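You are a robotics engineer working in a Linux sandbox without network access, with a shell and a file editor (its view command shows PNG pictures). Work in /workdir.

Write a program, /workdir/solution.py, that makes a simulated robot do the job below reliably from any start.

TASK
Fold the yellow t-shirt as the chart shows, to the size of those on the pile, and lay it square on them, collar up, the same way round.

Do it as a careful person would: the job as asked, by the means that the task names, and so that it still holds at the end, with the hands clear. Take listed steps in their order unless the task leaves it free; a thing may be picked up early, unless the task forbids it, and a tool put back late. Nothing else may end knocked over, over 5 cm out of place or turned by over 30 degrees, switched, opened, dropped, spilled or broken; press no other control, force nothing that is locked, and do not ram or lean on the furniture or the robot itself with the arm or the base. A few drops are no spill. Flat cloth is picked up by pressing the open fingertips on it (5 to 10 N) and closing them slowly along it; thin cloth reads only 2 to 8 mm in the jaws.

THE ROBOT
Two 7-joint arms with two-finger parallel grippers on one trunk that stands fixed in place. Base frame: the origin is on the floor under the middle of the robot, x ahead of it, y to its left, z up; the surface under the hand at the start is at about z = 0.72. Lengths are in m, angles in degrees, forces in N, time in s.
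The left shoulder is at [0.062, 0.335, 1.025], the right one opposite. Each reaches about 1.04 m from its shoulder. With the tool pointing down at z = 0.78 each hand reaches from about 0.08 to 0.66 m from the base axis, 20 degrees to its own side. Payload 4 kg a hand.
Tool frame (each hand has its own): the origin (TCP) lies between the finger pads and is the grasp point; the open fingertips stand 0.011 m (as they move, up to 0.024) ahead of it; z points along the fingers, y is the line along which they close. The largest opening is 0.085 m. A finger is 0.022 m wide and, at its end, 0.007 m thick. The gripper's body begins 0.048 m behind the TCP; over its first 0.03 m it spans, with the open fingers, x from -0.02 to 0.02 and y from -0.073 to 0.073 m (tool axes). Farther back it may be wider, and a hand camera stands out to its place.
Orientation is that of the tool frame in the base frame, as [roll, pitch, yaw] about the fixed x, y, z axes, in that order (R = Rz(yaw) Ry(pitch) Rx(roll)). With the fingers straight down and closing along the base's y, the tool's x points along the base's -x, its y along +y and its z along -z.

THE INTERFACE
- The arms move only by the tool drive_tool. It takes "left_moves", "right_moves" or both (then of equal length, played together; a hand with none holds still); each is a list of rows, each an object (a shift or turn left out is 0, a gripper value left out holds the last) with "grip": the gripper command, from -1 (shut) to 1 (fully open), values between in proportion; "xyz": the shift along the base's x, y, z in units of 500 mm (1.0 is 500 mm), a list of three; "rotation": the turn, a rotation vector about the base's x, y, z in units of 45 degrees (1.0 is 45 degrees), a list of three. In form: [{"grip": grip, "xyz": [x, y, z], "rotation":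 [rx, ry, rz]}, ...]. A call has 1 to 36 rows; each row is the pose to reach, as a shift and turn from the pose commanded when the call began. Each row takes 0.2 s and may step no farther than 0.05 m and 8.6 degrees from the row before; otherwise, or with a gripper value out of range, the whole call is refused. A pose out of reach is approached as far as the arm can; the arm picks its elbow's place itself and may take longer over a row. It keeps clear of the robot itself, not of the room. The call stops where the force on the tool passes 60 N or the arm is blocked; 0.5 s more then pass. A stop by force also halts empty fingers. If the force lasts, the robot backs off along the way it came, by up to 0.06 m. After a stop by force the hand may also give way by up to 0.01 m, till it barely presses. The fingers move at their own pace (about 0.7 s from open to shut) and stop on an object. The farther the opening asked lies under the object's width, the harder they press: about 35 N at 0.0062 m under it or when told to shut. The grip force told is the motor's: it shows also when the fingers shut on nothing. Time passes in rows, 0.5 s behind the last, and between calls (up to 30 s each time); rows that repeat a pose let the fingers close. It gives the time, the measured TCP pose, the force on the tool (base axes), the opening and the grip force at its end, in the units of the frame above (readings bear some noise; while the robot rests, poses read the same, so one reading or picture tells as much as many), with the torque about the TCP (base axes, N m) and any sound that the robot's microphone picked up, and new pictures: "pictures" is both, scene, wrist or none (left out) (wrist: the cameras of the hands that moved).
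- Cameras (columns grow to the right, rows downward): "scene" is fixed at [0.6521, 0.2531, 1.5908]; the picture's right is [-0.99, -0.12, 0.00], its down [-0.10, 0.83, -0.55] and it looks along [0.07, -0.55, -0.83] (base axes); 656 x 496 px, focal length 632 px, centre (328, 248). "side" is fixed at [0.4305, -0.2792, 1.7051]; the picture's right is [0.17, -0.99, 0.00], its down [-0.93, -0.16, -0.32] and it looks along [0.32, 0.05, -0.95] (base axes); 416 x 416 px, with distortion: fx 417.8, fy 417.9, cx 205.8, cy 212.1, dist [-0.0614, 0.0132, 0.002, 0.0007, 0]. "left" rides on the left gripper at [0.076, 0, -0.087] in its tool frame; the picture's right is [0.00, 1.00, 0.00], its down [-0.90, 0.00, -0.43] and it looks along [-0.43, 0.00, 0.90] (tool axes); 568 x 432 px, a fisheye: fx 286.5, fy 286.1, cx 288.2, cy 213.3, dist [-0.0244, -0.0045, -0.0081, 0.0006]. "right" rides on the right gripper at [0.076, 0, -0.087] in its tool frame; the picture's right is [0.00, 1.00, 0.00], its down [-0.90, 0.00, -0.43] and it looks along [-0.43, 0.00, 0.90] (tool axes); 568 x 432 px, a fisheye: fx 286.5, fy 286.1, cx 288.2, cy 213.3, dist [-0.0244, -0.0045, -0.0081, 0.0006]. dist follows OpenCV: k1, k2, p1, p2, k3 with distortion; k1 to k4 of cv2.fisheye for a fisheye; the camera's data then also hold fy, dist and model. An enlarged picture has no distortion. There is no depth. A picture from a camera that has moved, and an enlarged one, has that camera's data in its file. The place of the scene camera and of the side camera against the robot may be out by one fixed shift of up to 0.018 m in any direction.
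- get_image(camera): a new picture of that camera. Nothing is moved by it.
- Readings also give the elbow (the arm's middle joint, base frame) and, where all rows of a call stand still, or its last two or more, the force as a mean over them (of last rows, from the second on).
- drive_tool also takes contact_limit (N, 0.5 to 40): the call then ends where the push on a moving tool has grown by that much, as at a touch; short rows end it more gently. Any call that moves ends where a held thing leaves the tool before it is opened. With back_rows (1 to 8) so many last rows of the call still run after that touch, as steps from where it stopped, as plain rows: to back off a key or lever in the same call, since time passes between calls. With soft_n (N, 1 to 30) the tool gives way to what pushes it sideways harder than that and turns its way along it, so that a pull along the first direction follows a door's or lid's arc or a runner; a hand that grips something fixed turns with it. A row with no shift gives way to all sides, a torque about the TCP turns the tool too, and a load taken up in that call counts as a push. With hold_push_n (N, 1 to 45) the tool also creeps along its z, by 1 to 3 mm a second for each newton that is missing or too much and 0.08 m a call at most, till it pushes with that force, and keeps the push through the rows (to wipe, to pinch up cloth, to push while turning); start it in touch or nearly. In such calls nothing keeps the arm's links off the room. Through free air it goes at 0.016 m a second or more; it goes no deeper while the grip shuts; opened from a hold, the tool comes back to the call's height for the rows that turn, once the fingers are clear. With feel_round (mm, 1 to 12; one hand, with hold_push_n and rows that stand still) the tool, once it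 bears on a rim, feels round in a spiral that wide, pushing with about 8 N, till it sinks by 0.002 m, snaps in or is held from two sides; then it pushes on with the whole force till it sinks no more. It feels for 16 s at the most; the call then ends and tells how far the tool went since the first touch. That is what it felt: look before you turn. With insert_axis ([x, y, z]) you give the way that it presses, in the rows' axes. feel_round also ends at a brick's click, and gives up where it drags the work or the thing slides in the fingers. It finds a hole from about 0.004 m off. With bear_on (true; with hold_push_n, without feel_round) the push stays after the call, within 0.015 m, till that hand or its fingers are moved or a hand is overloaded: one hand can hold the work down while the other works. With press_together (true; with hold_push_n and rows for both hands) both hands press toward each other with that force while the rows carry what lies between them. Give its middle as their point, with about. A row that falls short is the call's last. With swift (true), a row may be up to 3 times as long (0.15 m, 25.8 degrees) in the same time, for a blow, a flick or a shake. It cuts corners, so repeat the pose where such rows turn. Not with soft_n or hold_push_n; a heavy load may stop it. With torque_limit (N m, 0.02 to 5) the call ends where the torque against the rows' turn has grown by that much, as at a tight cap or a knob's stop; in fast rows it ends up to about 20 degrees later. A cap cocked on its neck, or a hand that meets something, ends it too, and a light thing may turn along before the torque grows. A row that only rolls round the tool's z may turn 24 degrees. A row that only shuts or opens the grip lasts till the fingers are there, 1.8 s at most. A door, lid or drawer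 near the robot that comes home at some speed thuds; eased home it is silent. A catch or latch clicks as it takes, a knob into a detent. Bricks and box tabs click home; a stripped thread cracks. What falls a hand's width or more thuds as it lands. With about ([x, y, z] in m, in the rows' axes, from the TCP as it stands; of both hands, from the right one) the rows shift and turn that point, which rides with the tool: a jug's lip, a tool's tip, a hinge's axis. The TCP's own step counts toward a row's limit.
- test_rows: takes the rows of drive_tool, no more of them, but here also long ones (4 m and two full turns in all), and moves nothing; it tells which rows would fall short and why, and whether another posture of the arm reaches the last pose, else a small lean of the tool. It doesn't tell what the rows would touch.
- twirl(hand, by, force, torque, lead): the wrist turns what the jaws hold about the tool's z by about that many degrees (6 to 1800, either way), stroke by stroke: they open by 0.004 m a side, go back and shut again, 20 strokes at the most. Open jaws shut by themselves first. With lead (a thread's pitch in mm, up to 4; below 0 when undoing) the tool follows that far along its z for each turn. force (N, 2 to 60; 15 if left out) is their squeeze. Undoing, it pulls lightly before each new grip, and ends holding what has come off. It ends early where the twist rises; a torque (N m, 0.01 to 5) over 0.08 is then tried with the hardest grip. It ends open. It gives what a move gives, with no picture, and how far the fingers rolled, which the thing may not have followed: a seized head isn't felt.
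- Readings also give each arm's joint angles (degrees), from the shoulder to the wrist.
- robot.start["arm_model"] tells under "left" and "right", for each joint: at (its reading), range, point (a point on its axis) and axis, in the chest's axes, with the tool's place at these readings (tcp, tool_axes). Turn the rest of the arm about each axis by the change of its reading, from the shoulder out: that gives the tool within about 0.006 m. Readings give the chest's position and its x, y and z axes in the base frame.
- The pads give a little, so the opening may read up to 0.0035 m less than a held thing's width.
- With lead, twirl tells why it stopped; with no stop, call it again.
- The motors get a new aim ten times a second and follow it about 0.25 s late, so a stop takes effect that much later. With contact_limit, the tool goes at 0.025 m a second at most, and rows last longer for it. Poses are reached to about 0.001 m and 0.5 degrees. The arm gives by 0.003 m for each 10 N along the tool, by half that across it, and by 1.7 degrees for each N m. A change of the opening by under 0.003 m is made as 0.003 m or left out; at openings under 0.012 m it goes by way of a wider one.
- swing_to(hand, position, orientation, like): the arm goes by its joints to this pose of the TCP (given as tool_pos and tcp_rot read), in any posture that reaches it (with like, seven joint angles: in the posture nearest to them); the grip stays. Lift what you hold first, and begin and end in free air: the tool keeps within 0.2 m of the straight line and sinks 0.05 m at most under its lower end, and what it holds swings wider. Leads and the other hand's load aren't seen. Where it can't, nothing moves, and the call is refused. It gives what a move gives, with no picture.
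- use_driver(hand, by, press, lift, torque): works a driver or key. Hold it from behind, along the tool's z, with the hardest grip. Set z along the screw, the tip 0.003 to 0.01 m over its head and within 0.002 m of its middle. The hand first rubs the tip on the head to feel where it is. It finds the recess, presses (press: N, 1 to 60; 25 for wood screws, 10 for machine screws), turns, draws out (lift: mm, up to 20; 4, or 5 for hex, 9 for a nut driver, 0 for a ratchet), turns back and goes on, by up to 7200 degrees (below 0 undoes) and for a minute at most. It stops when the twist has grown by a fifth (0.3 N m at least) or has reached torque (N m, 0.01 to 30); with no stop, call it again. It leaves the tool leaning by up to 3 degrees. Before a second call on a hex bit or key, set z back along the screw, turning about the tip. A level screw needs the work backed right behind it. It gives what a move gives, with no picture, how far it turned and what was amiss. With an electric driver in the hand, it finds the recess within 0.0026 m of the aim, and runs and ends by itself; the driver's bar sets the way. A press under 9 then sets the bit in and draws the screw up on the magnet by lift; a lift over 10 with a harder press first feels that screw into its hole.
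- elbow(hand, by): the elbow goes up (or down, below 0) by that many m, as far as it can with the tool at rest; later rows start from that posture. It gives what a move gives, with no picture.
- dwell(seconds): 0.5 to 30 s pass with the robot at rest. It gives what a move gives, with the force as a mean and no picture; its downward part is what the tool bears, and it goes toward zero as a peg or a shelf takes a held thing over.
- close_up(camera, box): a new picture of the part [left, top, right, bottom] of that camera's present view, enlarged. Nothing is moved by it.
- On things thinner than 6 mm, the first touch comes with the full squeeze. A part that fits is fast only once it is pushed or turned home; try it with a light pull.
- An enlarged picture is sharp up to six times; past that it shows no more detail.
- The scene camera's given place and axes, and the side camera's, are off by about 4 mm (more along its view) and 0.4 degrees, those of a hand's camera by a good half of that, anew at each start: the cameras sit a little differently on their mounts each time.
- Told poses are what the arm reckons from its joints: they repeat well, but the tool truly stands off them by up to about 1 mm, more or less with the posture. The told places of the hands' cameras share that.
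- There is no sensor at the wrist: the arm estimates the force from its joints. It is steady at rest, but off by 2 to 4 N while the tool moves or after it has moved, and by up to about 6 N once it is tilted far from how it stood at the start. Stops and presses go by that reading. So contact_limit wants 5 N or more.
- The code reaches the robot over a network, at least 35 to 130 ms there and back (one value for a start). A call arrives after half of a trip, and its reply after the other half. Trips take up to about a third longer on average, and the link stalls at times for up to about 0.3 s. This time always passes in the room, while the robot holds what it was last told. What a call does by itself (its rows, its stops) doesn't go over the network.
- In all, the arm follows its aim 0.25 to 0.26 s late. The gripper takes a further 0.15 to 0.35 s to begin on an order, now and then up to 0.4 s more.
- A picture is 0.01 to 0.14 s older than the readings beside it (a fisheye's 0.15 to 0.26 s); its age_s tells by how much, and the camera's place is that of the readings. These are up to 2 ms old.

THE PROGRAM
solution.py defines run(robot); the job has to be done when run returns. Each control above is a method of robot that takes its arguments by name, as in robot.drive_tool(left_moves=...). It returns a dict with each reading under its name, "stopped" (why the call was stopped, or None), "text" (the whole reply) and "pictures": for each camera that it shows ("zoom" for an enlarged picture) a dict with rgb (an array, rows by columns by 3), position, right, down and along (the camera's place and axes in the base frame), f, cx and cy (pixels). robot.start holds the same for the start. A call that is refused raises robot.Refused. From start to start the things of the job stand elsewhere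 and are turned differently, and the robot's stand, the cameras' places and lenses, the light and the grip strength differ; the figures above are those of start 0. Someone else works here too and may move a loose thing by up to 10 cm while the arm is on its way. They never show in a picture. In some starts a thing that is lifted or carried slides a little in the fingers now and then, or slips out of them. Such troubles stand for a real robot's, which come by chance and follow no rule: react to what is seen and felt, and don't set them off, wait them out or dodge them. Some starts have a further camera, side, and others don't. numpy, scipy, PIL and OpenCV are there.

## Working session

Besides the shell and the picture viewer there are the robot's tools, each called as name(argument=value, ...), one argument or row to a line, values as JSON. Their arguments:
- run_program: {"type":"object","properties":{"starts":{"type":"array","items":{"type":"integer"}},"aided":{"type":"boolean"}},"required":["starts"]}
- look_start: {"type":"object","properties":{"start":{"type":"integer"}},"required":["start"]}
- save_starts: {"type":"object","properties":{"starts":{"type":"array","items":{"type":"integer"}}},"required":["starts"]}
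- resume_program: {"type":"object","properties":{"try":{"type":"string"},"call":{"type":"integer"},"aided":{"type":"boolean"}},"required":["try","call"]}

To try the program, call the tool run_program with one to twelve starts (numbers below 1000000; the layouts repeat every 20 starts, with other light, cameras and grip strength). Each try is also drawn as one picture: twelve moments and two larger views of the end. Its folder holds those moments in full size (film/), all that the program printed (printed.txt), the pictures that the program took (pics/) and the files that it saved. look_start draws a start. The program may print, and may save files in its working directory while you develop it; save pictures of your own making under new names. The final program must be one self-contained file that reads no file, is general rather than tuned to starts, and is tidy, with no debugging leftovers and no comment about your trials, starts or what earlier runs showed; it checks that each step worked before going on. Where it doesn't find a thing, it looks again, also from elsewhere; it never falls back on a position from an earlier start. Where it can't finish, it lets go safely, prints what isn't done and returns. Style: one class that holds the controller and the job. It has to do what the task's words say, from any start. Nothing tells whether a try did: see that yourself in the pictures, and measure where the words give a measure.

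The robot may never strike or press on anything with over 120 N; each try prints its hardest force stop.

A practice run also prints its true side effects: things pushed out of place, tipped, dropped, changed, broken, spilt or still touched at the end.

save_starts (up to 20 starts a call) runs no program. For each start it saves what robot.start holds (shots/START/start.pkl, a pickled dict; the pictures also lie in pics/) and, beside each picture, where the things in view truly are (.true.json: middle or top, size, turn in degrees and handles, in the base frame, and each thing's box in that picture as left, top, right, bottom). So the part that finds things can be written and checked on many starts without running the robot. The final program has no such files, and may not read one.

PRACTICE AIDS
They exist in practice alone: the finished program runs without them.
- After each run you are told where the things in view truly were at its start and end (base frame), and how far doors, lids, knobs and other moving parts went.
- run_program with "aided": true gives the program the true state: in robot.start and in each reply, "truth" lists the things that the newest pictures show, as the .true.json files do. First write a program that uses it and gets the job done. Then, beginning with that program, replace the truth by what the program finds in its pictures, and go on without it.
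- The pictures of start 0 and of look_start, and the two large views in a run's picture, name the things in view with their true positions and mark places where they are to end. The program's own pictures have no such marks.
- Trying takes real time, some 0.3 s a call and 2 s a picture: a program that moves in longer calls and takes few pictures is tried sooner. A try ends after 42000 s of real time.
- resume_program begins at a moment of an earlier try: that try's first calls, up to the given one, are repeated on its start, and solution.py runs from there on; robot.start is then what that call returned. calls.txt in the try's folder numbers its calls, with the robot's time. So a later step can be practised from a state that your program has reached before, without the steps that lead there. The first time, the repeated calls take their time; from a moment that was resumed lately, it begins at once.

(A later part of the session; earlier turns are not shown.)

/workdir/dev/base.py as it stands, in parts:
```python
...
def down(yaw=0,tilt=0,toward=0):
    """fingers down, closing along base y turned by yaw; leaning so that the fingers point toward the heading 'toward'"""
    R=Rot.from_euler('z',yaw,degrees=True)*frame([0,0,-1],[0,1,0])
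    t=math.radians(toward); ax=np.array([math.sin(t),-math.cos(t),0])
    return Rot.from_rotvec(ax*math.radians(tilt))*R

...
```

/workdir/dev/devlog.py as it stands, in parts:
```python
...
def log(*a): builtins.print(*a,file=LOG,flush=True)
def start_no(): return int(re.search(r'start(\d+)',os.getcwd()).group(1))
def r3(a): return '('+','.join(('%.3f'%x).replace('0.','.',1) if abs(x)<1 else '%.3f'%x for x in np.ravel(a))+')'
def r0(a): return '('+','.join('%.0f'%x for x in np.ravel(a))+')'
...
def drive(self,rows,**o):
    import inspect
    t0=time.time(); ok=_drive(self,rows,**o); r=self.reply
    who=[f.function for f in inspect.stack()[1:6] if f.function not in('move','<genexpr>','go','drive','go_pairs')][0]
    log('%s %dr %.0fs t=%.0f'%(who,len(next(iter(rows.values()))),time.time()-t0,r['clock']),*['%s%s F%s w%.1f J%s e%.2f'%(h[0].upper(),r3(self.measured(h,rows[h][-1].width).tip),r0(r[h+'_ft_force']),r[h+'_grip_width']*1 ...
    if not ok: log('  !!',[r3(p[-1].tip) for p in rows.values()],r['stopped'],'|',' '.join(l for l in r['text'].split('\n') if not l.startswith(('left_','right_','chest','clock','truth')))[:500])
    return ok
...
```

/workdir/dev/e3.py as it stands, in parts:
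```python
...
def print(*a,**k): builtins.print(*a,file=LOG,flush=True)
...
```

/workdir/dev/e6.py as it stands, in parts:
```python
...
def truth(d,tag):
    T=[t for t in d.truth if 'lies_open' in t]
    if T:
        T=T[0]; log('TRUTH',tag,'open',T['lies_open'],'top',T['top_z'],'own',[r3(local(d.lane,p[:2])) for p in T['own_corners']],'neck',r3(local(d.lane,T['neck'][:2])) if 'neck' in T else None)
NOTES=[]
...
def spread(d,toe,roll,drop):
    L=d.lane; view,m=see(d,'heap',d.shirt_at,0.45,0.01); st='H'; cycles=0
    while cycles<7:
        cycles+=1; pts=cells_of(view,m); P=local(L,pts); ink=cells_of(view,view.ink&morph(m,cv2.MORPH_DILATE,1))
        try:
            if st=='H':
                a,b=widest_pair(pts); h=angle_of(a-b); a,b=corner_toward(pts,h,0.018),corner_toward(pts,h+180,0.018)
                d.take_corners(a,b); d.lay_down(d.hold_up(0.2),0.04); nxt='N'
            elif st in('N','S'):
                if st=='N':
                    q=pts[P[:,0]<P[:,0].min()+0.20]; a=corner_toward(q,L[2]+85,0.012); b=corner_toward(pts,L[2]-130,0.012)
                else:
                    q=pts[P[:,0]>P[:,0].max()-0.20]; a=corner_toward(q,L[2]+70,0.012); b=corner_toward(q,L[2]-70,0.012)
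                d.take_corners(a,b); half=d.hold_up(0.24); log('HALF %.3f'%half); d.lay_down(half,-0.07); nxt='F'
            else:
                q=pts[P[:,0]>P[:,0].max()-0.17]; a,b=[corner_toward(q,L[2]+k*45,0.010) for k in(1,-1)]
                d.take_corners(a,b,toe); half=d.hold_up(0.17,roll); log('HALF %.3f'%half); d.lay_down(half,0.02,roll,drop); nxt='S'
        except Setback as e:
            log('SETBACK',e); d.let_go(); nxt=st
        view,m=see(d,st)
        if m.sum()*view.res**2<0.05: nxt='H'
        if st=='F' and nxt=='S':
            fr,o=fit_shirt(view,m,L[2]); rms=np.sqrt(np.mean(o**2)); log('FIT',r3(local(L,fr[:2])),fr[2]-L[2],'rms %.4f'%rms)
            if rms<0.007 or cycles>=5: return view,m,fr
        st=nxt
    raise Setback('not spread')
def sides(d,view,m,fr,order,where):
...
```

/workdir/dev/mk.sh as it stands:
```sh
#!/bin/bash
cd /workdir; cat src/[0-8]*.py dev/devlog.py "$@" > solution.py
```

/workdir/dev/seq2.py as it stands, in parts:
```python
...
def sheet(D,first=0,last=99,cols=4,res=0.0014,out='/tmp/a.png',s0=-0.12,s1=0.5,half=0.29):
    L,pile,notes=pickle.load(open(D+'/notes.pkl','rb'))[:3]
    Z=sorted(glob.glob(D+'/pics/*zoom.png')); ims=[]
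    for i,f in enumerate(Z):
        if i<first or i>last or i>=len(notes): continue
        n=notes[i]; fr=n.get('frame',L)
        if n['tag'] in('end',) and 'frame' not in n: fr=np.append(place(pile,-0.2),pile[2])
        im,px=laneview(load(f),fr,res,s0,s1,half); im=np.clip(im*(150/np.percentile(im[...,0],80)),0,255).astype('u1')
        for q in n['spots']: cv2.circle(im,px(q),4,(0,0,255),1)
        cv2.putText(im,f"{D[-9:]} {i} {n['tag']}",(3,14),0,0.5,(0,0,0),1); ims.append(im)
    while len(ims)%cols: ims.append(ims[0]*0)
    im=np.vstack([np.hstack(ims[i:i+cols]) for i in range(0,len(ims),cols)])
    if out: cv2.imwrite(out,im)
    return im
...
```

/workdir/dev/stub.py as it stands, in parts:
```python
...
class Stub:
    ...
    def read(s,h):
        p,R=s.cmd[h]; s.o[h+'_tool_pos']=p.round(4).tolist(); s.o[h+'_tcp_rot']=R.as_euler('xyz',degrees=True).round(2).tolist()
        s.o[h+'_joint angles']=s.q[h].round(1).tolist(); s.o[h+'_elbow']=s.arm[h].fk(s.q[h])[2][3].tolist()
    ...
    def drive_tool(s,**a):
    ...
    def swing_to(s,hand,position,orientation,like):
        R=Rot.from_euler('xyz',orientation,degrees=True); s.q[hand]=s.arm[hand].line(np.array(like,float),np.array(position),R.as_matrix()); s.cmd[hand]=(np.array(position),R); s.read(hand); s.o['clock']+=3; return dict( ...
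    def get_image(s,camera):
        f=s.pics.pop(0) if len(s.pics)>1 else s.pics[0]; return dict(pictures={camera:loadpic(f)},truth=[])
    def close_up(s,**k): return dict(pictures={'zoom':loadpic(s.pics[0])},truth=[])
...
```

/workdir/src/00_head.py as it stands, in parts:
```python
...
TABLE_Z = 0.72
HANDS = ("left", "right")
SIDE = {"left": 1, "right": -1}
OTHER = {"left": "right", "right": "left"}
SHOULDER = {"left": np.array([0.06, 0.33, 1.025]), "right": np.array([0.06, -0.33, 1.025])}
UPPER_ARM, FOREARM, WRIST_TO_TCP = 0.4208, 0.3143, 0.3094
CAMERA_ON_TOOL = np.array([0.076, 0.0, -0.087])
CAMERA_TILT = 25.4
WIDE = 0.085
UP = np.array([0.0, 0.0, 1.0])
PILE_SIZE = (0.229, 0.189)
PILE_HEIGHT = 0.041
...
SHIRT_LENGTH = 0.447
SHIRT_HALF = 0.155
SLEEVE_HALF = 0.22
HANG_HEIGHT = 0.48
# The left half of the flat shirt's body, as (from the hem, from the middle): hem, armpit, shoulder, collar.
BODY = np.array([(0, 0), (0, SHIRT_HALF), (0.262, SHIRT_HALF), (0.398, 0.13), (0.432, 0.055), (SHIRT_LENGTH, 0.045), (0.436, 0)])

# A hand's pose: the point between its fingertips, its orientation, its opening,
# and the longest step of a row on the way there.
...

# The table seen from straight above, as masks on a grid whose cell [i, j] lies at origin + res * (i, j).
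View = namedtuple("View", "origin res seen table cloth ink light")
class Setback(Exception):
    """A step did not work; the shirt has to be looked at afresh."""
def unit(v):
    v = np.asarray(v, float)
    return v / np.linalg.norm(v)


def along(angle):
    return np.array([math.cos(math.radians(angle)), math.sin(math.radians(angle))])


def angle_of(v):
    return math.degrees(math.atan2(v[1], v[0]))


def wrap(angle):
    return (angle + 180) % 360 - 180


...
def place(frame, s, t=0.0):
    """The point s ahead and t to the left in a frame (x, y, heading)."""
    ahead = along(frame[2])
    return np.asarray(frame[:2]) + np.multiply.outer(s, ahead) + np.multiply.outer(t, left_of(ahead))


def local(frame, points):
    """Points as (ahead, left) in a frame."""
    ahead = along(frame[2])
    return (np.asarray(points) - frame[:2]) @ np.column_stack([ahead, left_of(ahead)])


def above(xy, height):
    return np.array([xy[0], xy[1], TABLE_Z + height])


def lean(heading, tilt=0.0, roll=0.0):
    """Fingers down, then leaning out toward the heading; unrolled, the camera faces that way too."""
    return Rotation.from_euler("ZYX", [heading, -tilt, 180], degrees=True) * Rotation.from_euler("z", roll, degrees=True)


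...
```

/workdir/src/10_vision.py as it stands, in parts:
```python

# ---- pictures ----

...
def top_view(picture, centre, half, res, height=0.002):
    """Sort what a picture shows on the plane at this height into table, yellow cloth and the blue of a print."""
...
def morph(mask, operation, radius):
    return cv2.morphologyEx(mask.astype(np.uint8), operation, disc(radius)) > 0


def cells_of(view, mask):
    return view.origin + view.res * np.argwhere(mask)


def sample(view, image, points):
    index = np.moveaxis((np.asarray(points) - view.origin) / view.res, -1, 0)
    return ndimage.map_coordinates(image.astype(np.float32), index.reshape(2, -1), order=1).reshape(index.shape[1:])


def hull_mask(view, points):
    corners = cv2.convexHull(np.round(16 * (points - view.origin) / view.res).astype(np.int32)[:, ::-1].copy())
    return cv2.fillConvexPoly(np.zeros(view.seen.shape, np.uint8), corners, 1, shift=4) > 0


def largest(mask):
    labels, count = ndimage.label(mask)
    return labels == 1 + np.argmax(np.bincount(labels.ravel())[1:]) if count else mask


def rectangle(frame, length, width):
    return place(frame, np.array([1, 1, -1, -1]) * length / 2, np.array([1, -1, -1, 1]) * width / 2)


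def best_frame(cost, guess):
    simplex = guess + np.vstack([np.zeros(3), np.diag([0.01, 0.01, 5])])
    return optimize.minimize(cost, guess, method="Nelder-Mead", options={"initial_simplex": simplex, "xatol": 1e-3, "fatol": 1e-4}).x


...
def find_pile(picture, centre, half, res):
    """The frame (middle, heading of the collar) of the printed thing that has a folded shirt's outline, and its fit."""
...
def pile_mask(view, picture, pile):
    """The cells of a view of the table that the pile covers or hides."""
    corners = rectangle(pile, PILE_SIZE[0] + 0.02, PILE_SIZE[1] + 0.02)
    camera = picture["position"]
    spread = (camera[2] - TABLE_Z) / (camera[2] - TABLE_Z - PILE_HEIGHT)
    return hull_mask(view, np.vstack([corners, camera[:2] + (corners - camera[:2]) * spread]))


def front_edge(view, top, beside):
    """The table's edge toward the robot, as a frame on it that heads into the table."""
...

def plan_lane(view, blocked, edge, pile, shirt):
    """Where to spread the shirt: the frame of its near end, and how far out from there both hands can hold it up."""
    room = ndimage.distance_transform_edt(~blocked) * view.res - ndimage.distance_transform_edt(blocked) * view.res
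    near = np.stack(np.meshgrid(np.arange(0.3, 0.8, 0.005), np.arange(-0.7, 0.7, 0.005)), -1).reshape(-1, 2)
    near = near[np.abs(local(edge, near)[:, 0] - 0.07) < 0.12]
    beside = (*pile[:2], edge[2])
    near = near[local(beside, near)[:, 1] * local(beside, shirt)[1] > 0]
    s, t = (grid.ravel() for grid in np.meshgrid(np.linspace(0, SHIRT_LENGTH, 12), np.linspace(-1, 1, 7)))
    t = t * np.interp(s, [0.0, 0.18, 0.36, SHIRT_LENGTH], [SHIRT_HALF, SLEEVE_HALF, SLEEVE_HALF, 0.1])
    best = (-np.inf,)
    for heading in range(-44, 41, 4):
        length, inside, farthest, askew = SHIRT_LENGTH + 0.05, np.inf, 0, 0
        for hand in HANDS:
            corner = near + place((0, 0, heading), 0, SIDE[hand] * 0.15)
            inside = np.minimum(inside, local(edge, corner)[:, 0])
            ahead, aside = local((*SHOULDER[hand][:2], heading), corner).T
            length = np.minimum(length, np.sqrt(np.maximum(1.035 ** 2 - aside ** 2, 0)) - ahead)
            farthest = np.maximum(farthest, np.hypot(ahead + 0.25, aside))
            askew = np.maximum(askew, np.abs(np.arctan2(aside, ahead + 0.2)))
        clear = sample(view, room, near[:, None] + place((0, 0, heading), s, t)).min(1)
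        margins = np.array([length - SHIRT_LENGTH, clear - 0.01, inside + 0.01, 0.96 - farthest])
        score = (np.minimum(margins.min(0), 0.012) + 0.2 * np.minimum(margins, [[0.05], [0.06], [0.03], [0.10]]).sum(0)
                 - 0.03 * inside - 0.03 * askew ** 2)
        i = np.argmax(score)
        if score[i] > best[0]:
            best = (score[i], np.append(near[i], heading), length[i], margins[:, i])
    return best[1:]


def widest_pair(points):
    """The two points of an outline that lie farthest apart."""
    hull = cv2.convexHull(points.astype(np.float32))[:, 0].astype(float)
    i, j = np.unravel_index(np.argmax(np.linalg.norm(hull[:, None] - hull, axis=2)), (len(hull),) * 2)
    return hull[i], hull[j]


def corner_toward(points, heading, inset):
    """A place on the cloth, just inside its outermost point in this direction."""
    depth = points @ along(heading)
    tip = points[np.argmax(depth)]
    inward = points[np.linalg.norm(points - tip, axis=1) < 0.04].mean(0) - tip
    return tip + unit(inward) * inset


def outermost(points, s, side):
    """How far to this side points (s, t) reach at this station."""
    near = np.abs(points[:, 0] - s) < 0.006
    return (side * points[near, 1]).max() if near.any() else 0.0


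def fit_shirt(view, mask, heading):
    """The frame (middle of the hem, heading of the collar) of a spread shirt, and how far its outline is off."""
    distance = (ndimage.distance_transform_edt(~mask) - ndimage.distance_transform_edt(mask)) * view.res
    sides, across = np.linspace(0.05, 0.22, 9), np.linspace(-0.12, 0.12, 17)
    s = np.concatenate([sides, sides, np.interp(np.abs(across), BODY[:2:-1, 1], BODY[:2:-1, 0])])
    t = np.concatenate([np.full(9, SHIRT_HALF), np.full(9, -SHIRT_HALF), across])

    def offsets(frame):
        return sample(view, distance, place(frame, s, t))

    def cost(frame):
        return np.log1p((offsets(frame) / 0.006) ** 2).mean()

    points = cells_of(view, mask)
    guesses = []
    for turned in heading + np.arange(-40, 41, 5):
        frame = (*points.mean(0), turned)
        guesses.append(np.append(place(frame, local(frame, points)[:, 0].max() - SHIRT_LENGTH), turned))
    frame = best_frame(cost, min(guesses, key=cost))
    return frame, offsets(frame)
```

View /tmp/a.png

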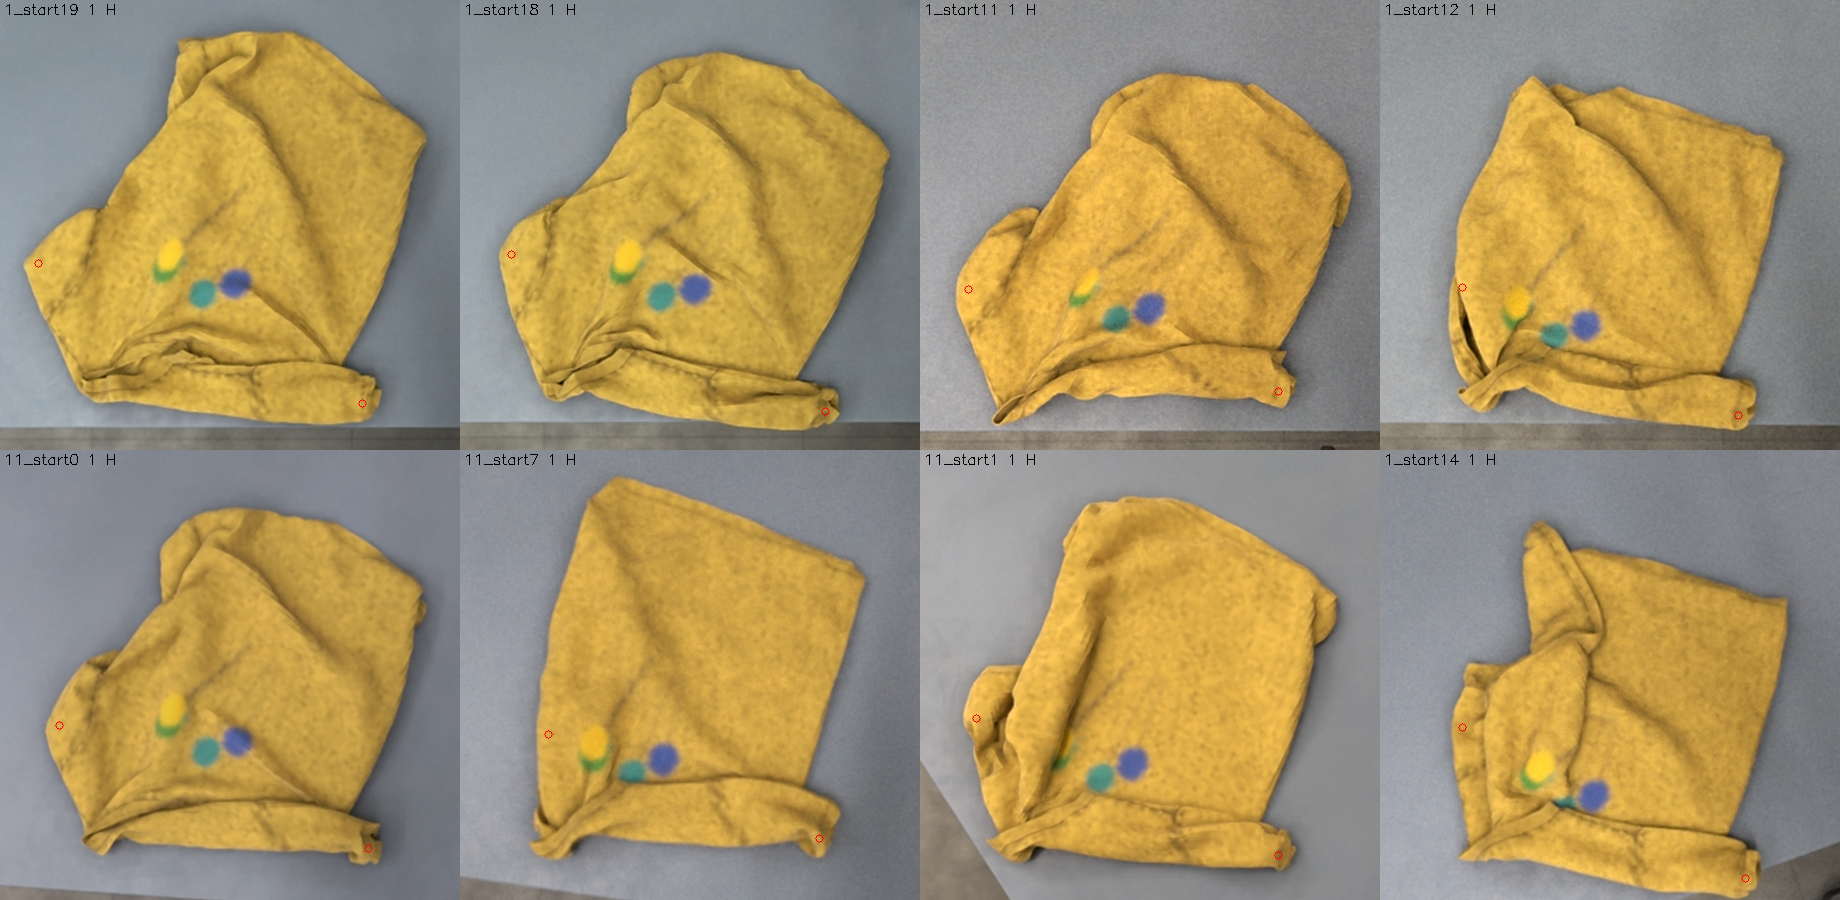

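```bash
cd /workdir; mkdir -p old; cp -r src old/src_011; python3 - <<'E'
import re
h=open('src/00_head.py').read()
a=h.index("# A hand's pose"); b=h.index("# The table seen from straight above")
h=h[:a]+'''# A hand's pose: the point between its fingertips; the heading of its camera when it stands upright; its slant
# (where the fingers point, as a level vector in degrees); its opening; the longest step of a row on the way there.
Pose = namedtuple("Pose", "tip facing slant width step", defaults=(0.045,))
SLANTS = np.array([(x, y) for x in range(-100, 101, 2) for y in range(-100, 101, 2) if x * x + y * y <= 100 ** 2], float)

'''+h[b:]
a=h.index("def lean(")
h=h[:a]+'''def rotation_of(pose):
    slant = Rotation.from_rotvec([pose.slant[1], -pose.slant[0], 0], degrees=True)
    return slant * Rotation.from_euler("ZX", [pose.facing, 180], degrees=True)


def finger_lead(width):
    """How far the fingertips stand ahead of the TCP at this opening."""
    return float(np.interp(width, [0, 0.02, 0.04, 0.06, WIDE], [0.0239, 0.0237, 0.0225, 0.0188, 0.011]))


def tcp_of(pose):
    return pose.tip - rotation_of(pose).apply(UP) * finger_lead(pose.width)


def shifted(pose, by, **changes):
    return pose._replace(tip=pose.tip + by, **changes)


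def blend(a, b, f):
    return Pose(*(start + (end - start) * f for start, end in zip(a, b)))


def height_of(pose):
    """How high the fingers' lowest corner is."""
    return pose.tip[2] - TABLE_Z - np.abs(rotation_of(pose).as_matrix()[2, :2]) @ [0.011, pose.width / 2 + 0.007]


def resting(pose, xy, height, **changes):
    """The pose with the middle of the fingers over xy and their lowest corner this high."""
    pose = pose._replace(tip=above(xy, 0), **changes)
    return shifted(pose, UP * (height - height_of(pose)))


def bearing(hand, point):
    return angle_of(np.asarray(point)[:2] - SHOULDER[hand][:2])


def distance(hand, points):
    return np.linalg.norm(np.asarray(points)[..., :2] - SHOULDER[hand][:2], axis=-1)


def strain(hand, tip, slants):
    """For each slant, how many degrees of it the arm would mind at this point; infinite where it can't."""
    tilt = np.radians(np.linalg.norm(slants, axis=-1, keepdims=True))
    fingers = np.hstack([np.radians(slants) * np.sinc(tilt / math.pi), -np.cos(tilt)])
    wrist = tip - fingers * (WRIST_TO_TCP + finger_lead(0)) - SHOULDER[hand]
    span = np.linalg.norm(wrist, axis=1)
    opening = np.clip((FOREARM ** 2 + span ** 2 - UPPER_ARM ** 2) / (2 * FOREARM * span), -1, 1)
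    forearm = np.arcsin(wrist[:, 2] / span) - np.arccos(opening)
    outward = (fingers[:, :2] * wrist[:, :2]).sum(1) / np.linalg.norm(wrist[:, :2], axis=1)
    bend = np.degrees(forearm - np.arctan2(fingers[:, 2], outward))
    possible = (span > 0.29) & (span < 0.726) & ((bend > 18) | (span > 0.68))
    return np.where(possible, 600 * np.maximum(span - 0.69, 0), np.inf)


def reach(hand, xy, height, facing, slant, most=66, step=0.045):
    """A shut hand's pose over xy within the arm's reach, with a slant as near to this one as can be."""
    slants = SLANTS[np.linalg.norm(SLANTS, axis=1) <= most]
    cost = strain(hand, above(xy, height + 0.008), slants) + np.linalg.norm(slants - slant, axis=1)
    if np.isinf(cost.min()):
        raise Setback(f"the {hand} hand does not reach {np.round(xy, 2)}")
    return resting(Pose(None, facing, slants[np.argmin(cost)], 0.0, step), xy, height)


def gripper_points(pose):
    """Points on the outside of a gripper with its camera."""
    back = np.arange(0, 0.15, 0.012)
    half = np.interp(back, [0, 0.04, 0.065, 0.10, 0.15], [pose.width / 2 + 0.007, pose.width / 2 + 0.025, 0.072, 0.072, 0.045])
    thick = np.interp(back, [0.05, 0.07, 0.10, 0.12], [0.012, 0.022, 0.022, 0.045])
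    points = [np.column_stack([x * thick, y * half, -back]) for x in (-1, 1) for y in (-1, -0.5, 0, 0.5, 1)]
    return pose.tip + rotation_of(pose).apply(np.vstack([*points, [(0.10, y, -0.10) for y in (-0.03, 0, 0.03)]]))
'''
h=h.replace("SLEEVE_HALF = 0.22\n","SLEEVE_TIP = (0.338, 0.26)\n")
open('src/00_head.py','w').write(h)

v=open('src/10_vision.py').read()
a=v.index("def plan_lane"); b=v.index("def widest_pair")
v=v[:a]+'''def plan_lane(view, blocked, edge, pile, shirt):
    """Where to spread the shirt: the frame of its hem at which both hands have the most reach and room to spare."""
    room = ndimage.distance_transform_edt(~blocked) * view.res - ndimage.distance_transform_edt(blocked) * view.res
    hems = np.stack(np.meshgrid(np.arange(0.3, 0.8, 0.005), np.arange(-0.7, 0.7, 0.005)), -1).reshape(-1, 2)
    hems = hems[np.abs(local(edge, hems)[:, 0] - 0.07) < 0.12]
    beside = (*pile[:2], edge[2])
    hems = hems[local(beside, hems)[:, 1] * local(beside, shirt)[1] > 0]
    s, t = (grid.ravel() for grid in np.meshgrid(np.linspace(0, SHIRT_LENGTH, 12), np.linspace(-1, 1, 7)))
    t = t * np.interp(s, [0.0, 0.18, 0.34, SHIRT_LENGTH], [SHIRT_HALF + 0.02, 0.2, 0.24, 0.1])
    best = (-np.inf,)
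    for heading in range(-44, 41, 4):
        def at(s, t):
            return hems + place((0, 0, heading), s, t)

        lay = [1.045 - distance(hand, at(SHIRT_LENGTH, SIDE[hand] * 0.135)) for hand in HANDS]
        pick = [0.98 - distance(hand, at(0.34, SIDE[hand] * 0.135)) for hand in HANDS]
        fold = [0.98 - np.min([np.maximum(distance(hand, at(0.02, side * 0.14)), distance(OTHER[hand], at(0.335, side * 0.235)))
                               for hand in HANDS], 0) for side in (1, -1)]
        inside = [local(edge, at(0, side * SHIRT_HALF))[:, 0] + 0.005 for side in (1, -1)]
        clear = sample(view, room, hems[:, None] + place((0, 0, heading), s, t)).T + 0.01
        margins = np.array([np.min(margin, 0) for margin in (lay, pick, fold, inside, clear)])
        askew = np.radians(np.abs(np.degrees(np.arctan2(*at(0.2, 0).T[::-1])) - heading))
        score = np.minimum(margins.min(0), 0.025) + 0.2 * np.minimum(margins, [[0.06], [0.1], [0.1], [0.04], [0.06]]).sum(0)
        score -= 0.03 * askew ** 2
        i = np.argmax(score)
        if score[i] > best[0]:
            best = (score[i], np.append(hems[i], heading), margins[:, i])
    return best[1:]


'''+v[b:]
a=v.index("def corner_toward"); b=v.index("def outermost")
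v=v[:a]+'''def corner_toward(points, heading):
    """The cloth's outermost point in this direction, and the heading in which it sticks out."""
    tip = points[np.argmax(points @ along(heading))]
    return tip, angle_of(tip - points[np.linalg.norm(points - tip, axis=1) < 0.04].mean(0))


'''+v[b:]
a=v.index("def fit_shirt")
v=v[:a]+'''def fit_shirt(view, mask, heading, sides=(1, -1)):
    """The frame (middle of the hem, heading of the collar) of a shirt whose named sides lie spread, and its outline's errors."""
    outside = (ndimage.distance_transform_edt(~mask) - ndimage.distance_transform_edt(mask)) * view.res
    across = np.linspace(-0.12 if -1 in sides else -0.06, 0.12 if 1 in sides else 0.06, 17)
    s = np.concatenate([*(np.linspace(0.05, 0.22, 9) for _ in sides), np.interp(np.abs(across), BODY[:2:-1, 1], BODY[:2:-1, 0])])
    t = np.concatenate([*(np.full(9, side * SHIRT_HALF) for side in sides), across])

    def offsets(frame):
        return sample(view, outside, place(frame, s, t))

    def cost(frame):
        return np.log1p((offsets(frame) / 0.006) ** 2).mean()

    points = cells_of(view, mask)
    guesses = []
    for turned in heading + np.arange(-40, 41, 5):
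        frame = (*points.mean(0), turned)
        guesses.append(np.append(place(frame, local(frame, points)[:, 0].max() - SHIRT_LENGTH, -0.04 * sum(sides)), turned))
    frame = best_frame(cost, min(guesses, key=cost))
    return frame, offsets(frame)


def fit_box(points, heading):
    """The frame, length and width of the rectangle that best fits a folded thing lying about this way."""
    def extent(turned):
        return np.percentile(local((0, 0, turned), points), [2, 98], axis=0)

    heading = min(heading + np.arange(-40, 40.5, 0.5), key=lambda turned: np.prod(np.diff(extent(turned), axis=0)))
    low, high = extent(heading)
    return np.append(place((0, 0, heading), *(low + high) / 2), heading), *(high - low) / 0.96
'''
open('src/10_vision.py','w').write(v)
E
cat > src/20_motion.py <<'E'


class ShirtFolder:
    def __init__(self, robot):
        self.robot = robot
        self.reply = robot.start
        self.aim = {hand: self.measured(hand, WIDE) for hand in HANDS}

    # ---- moving the arms ----

    def measured(self, hand, width):
        rot = Rotation.from_euler("xyz", self.reply[hand + "_tcp_rot"], degrees=True)
        fingers = rot.apply(UP)
        slant = along(angle_of(fingers)) * math.degrees(math.acos(np.clip(-fingers[2], -1, 1)))
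        pose = Pose(np.array(self.reply[hand + "_tool_pos"]) + fingers * finger_lead(width), 0.0, slant, width)
        facing = -(rotation_of(pose).inv() * rot).as_rotvec(degrees=True)[2]
        return pose._replace(facing=bearing(hand, pose.tip) + wrap(facing - bearing(hand, pose.tip)))

    def drive(self, rows, **options):
        """Send rows of poses; True if they all ran and the hands got to the last."""
        moves = {}
        for hand, poses in rows.items():
            start = self.aim[hand]
            moves[hand + "_moves"] = [
                {"grip": float(np.clip(2 * pose.width / WIDE - 1, -1, 1)),
                 "xyz": ((tcp_of(pose) - tcp_of(start)) / 0.5).tolist(),
                 "rotation": ((rotation_of(pose) * rotation_of(start).inv()).as_rotvec() / (math.pi / 4)).tolist()}
                for pose in poses]
        self.reply = self.robot.drive_tool(**moves, **options)
        arrived = not self.reply["stopped"]
        for hand, poses in rows.items():
            got = self.measured(hand, poses[-1].width)
            arrived &= np.linalg.norm(got.tip - poses[-1].tip) < 0.025
            arrived &= (rotation_of(got) * rotation_of(poses[-1]).inv()).magnitude() < 0.15
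        for hand, poses in rows.items():
            self.aim[hand] = poses[-1] if arrived and not options else self.measured(hand, poses[-1].width)
        return bool(arrived)

    @staticmethod
    def rows_needed(a, b):
        turn = 4 * max((rotation_of(blend(a, b, f + 0.25)) * rotation_of(blend(a, b, f)).inv()).magnitude() for f in (0, 0.375, 0.75))
        sway = 0.024 * turn + 1.6 * abs(finger_lead(b.width) - finger_lead(a.width))
        way = np.linalg.norm(b.tip - a.tip)
        return max(1, math.ceil(max(way / b.step, (way + sway) / 0.049, turn / 0.143) - 1e-6))

    def move(self, paths, **options):
        """Take the hands through their poses in step with each other."""
        rows = {hand: [] for hand in paths}
        last = {hand: self.aim[hand] for hand in paths}
        for i in range(max(len(path) for path in paths.values())):
            goal = {hand: path[min(i, len(path) - 1)] for hand, path in paths.items()}
            count = max(self.rows_needed(last[hand], goal[hand]) for hand in paths)
            for hand in paths:
                rows[hand] += [blend(last[hand], goal[hand], (k + 1) / count) for k in range(count)]
            last = goal
        total = len(next(iter(rows.values())))
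        return all(self.drive({hand: poses[i:i + 36] for hand, poses in rows.items()}, **options)
                   for i in range(0, total, 36))

    def go(self, paths, **options):
        if not self.move(paths, **options):
            raise Setback(self.reply["stopped"] or "an arm fell short")

    def go_pairs(self, *pairs):
        self.go({hand: [pair[hand] for pair in pairs] for hand in HANDS})

    def swing(self, hand, pose):
        """Go to a pose in free air with the elbow up, where it is clear of the walls and of the other arm."""
        like = [-SIDE[hand] * bearing(hand, pose.tip), 15, 0, 85, 0, 55, 0]
        try:
            self.reply = self.robot.swing_to(hand=hand, position=tcp_of(pose._replace(width=self.aim[hand].width)).tolist(),
                                             orientation=rotation_of(pose).as_euler("xyz", degrees=True).tolist(), like=like)
        except self.robot.Refused:
            return False
        self.aim[hand] = self.measured(hand, self.aim[hand].width)
        return not self.reply["stopped"]

    def straighten(self, hand):
        """Bring the elbow back up where it has wandered to the side."""
        if abs(self.reply[hand + "_joint angles"][2]) > 35:
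            self.swing(hand, self.aim[hand])

    @staticmethod
    def camera_pose(position, heading, pitch):
        """The pose that puts a hand's camera here, looking pitch degrees up from straight down."""
        pose = Pose(np.array(position), heading, along(heading) * (pitch + CAMERA_TILT), WIDE)
        return shifted(pose, -rotation_of(pose).apply(CAMERA_ON_TOOL - UP * finger_lead(WIDE)))

    def picture(self, hand):
        return self.robot.get_image(camera=hand)["pictures"][hand]

    def parked(self, hand, busy):
        """A pose of waiting, well to its own side of the place where the other hand is busy."""
        aside = max(local(self.edge, busy)[1] + SIDE[hand] * 0.45, local(self.edge, self.pile[:2])[1] - 0.38)
        aside -= local(self.edge, SHOULDER[hand][:2])[1]
        heading = self.edge[2] + math.degrees(math.asin(np.clip(aside / 0.54, -0.95, 0.95)))
        heading = SIDE[hand] * np.clip(SIDE[hand] * heading, -25, 60)
        return Pose(above(SHOULDER[hand][:2] + 0.54 * along(heading), 0.32), heading, 10 * along(heading), WIDE)

    def clear_of_table(self, hand):
        pose = self.aim[hand]
        return pose._replace(tip=above(pose.tip, max(0.10, pose.tip[2] - TABLE_Z)), step=0.045)

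    def clear_of_pile(self, pose):
        points = gripper_points(pose)
        over = (np.abs(local(self.pile, points[:, :2])) < np.array(PILE_SIZE) / 2 + 0.012).all(1)
        return not (over & (points[:, 2] < TABLE_Z + PILE_HEIGHT + 0.006)).any()

    @staticmethod
    def nearest_hand(*spots):
        return min(HANDS, key=lambda hand: max(distance(hand, spot) for spot in spots))
E
cat > src/30_survey.py <<'E'

    # ---- finding the table, the pile and the shirt ----

    def survey(self):
        bearings = {hand: bearing(hand, self.aim[hand].tip) for hand in HANDS}

        def lookout(hand, reach, pitch):
            return self.camera_pose(above(SHOULDER[hand][:2] + reach * along(bearings[hand]), 0.50), bearings[hand], pitch)

        for hand in HANDS:
            self.swing(hand, lookout(hand, 0.50, 0))
        pictures = [self.picture(hand) for hand in HANDS]
        self.go({hand: [lookout(hand, 0.58, 20)] for hand in HANDS})
        pictures += [self.picture(hand) for hand in HANDS]
        return self.map_table(pictures)

    def map_table(self, pictures):
        centre, half, res = (0.6, 0.0), 0.95, 0.004
        self.pile, fit = max((find_pile(p, centre, half, res) for p in pictures), key=lambda f: f[1])
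        views = [top_view(picture, centre, half, res) for picture in pictures]
        view = views[0]
        table = largest(morph(np.any([v.table for v in views], 0), cv2.MORPH_OPEN, 5))
        cloth = np.any([v.cloth | v.ink for v in views], 0)
        beside = morph(np.any([v.seen & ~v.table for v in views], 0) & ~table & ~cloth, cv2.MORPH_OPEN, 4)
        self.edge = front_edge(view, table, beside)
        inward = local(self.edge, cells_of(view, view.seen | True))[:, 0].reshape(table.shape)
        labels, _ = ndimage.label(cloth & (inward > -0.05))
        on_table = np.isin(labels, labels[morph(table, cv2.MORPH_DILATE, 3) & (labels > 0)])
        pile = hull_mask(view, rectangle(self.pile, PILE_SIZE[0] + 0.01, PILE_SIZE[1] + 0.01))
        blocked = morph((inward > 0.03) & ~table & ~on_table, cv2.MORPH_OPEN, 5) | pile
        shirt = largest(morph(on_table & ~np.any([pile_mask(view, p, self.pile) for p in pictures], 0), cv2.MORPH_OPEN, 2))
        self.shirt_at = cells_of(view, shirt).mean(0)
        self.lane, margins = plan_lane(view, blocked, self.edge, self.pile, self.shirt_at)
        return view, table, blocked, shirt, margins, fit

    def look_from(self, hand, xy, height, heading, pitch):
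        other = OTHER[hand]
        self.go({hand: [self.clear_of_table(hand), self.camera_pose(above(xy, height), heading, pitch)],
                 other: [self.clear_of_table(other), self.parked(other, xy)]})
        for arm in HANDS:
            self.straighten(arm)
        return self.picture(hand)

    def see_shirt(self, middle, height=0.54, thick=0.004):
        """The table round this place from above, and which of it the shirt covers."""
        xy = middle - 0.26 * height * along(self.lane[2])
        picture = self.look_from(self.nearest_hand(middle), xy, height, self.lane[2], -3)
        view = top_view(picture, middle, 0.45, 0.002, thick)
        shirt = (view.cloth | view.ink) & ~pile_mask(view, picture, self.pile)
        return view, ndimage.binary_fill_holes(largest(morph(shirt, cv2.MORPH_OPEN, 2)))

    def see_pile(self):
        hand = self.nearest_hand(self.pile)
        heading = bearing(hand, self.pile)
        return self.look_from(hand, self.pile[:2] - 0.06 * along(heading), 0.46, heading, 0)
E
cat > src/40_spread.py <<'E'

    # ---- taking hold of cloth and letting go ----

    def holds(self, hand):
        return self.reply[hand + "_grip_width"] > 0.0012

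    def check_holds(self, hands=HANDS):
        if not all(self.holds(hand) for hand in hands):
            raise Setback("the cloth is not in the fingers")

    def straddle(self, hand, spot, outward, facing, tilt, thick=0.0, draw=0.004, width=0.04):
        """The poses, open and shut, of a pinch with one finger on the cloth at this spot and the other outward of it."""
        tilts = np.arange(-36, 67, 2)
        for turned in (0, 8, -8, 16, -16, 24, -24, 32, -32, 40, -40, 48, -48):
            out = along(facing + turned + math.copysign(90, wrap(outward - facing)))
            slants = np.outer(tilts, along(facing + turned)) - out * math.degrees(math.asin(thick / width))
            middle = spot + out * width / 2
            cost = strain(hand, above(middle, 0.008), slants) + np.abs(tilts - tilt) / 3
            for i in np.argsort(cost)[:np.sum(cost < 12 + abs(turned))]:
                pose = resting(Pose(None, facing + turned, slants[i], width), middle, 0.0005)
                if self.clear_of_pile(pose):
                    return pose, resting(pose, spot + out * draw, 0.0005, width=0.0)
        raise Setback(f"the {hand} hand has no room to pinch the cloth")

    def approach(self, poses):
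        """Bring these hands to just above these poses, and the other one out of the way."""
        paths = {hand: [self.clear_of_table(hand), shifted(pose, UP * 0.10), shifted(pose, UP * 0.055), shifted(pose, UP * 0.03)]
                 for hand, pose in poses.items()}
        for hand in set(HANDS) - set(poses):
            paths[hand] = [self.clear_of_table(hand), self.parked(hand, poses[OTHER[hand]].tip[:2])]
        self.go(paths)

    def pinch(self, grips, strokes=5):
        """Set the open fingertips on the cloth and close them along it."""
        self.approach({hand: grip[0] for hand, grip in grips.items()})
        rows = {}
        for hand, (opened, shut) in grips.items():
            self.aim[hand] = self.measured(hand, opened.width)
            sway = np.append(along(opened.facing), 0) * 0.0015
            rows[hand] = [shifted(opened, UP * 0.01), shifted(opened, UP * 0.003), opened]
            rows[hand] += [shifted(blend(opened, shut, min(1, k / strokes)), sway * (k % 2)) for k in range(1, strokes + 3)]
        self.go(rows)
        self.check_holds(grips)

    @staticmethod
    def letting_go(hand, pose, away, stroke=0.04):
        """Poses that open the fingers a little and stroke the cloth's edge down in this direction."""
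        way = ((0.002, 0), (0.004, 0), (0.006, 0), (stroke / 2, 0.001), (stroke, 0.004), (stroke + 0.005, 0.04))
        slant = reach(hand, pose.tip[:2] + away * stroke, height_of(pose), pose.facing, pose.slant).slant
        return [resting(pose, pose.tip[:2] + away * back, height_of(pose) + rise, width=0.028, step=0.045,
                        slant=pose.slant + (slant - pose.slant) * min(1, back / stroke)) for back, rise in way]

    def let_go(self):
        """Lower whatever the hands hold into the lane and open them."""
        for hand in HANDS:
            self.aim[hand] = self.measured(hand, self.aim[hand].width)
        if any(self.holds(hand) and self.aim[hand].width == 0 and height_of(self.aim[hand]) > 0.08 for hand in HANDS):
            self.move({hand: [self.pair(0.3, 0.3, 0.11, 35)[hand], self.pair(0.08, 0.05, 0.11, 25)[hand]]
                       for hand in HANDS if self.aim[hand].width == 0})
        self.move({hand: [shifted(self.aim[hand], UP * rise, width=0.04) for rise in (0.004, 0.008, 0.012, 0.016, 0.05)]
                   for hand in HANDS})

    # ---- spreading the shirt ----

    def pair(self, s, height, half, tilt, toe_in=20, step=0.045):
        """Poses of both hands side by side in the lane."""
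        return {hand: reach(hand, place(self.lane, s, SIDE[hand] * half), height, self.lane[2] - SIDE[hand] * toe_in,
                            tilt * along(self.lane[2] - SIDE[hand] * 20), 100, step) for hand in HANDS}

    def take_corners(self, corners, inset, toe_in=20, draw=0.02):
        """Pinch the cloth this far in from two of its corners, the left one with the left hand."""
        corners = dict(zip(HANDS, sorted(corners, key=lambda corner: -local(self.lane, corner[0])[1])))
        across = corners["left"][0] - corners["right"][0]
        heading = self.lane[2] + np.clip(wrap(angle_of(across) - 90 - self.lane[2]), -20, 20)
        grips = {}
        for hand, (tip, sticking_out) in corners.items():
            facing = heading - SIDE[hand] * toe_in
            outward = facing + SIDE[hand] * 90
            spot = tip - inset * along(sticking_out) - draw * along(outward)
            grips[hand] = self.straddle(hand, spot, outward, facing, 25 if np.linalg.norm(across) < 0.2 else 10, draw=draw)
        self.pinch(grips, 4 if draw > 0.015 else 5)

    def hold_up(self, widest, toe_in=20):
        """Lift the shirt clear of the table and draw it taut between the hands; gives half their distance."""
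        left, right = (self.aim[hand].tip[:2] for hand in HANDS)
        s = local(self.lane, (left + right) / 2)[0]
        half = min(max(0.07, np.linalg.norm(left - right) / 2 - 0.008), widest - 0.01)
        self.go_pairs({hand: shifted(self.aim[hand], UP * 0.06, step=0.03) for hand in HANDS},
                      self.pair((s + 0.25) / 2, 0.25, half, 30, (toe_in + 20) / 2), self.pair(0.25, HANG_HEIGHT, half, 45, toe_in),
                      self.pair(0.25, HANG_HEIGHT + 0.002, half, 45, toe_in))
        self.move({hand: [pose] for hand, pose in self.pair(0.25, HANG_HEIGHT, widest, 45, toe_in).items()}, contact_limit=5)
        self.check_holds()
        return np.linalg.norm(self.aim["left"].tip - self.aim["right"].tip) / 2 - 0.008

    def lay_down(self, half, end, toe_in=20, last_toe_in=20, splay=0, drop=0.015):
        """Draw the hanging shirt toward the robot onto the table, till the held end is at this place of the lane."""
        for end in np.arange(end, 0.2, 0.01):
            last = self.pair(end, drop, half, 30, last_toe_in, step=0.02)
            release = {hand: self.letting_go(hand, last[hand], -along(self.lane[2] - SIDE[hand] * splay)) for hand in HANDS}
            if all(self.clear_of_pile(pose) for hand in HANDS for pose in release[hand]):
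                break
        for far in np.arange(SHIRT_LENGTH + 0.05, 0.2, -0.01):
            try:
                way = [self.pair(far, HANG_HEIGHT, half, 45, toe_in), self.pair(far - 0.015, HANG_HEIGHT - 0.05, half, 45, toe_in),
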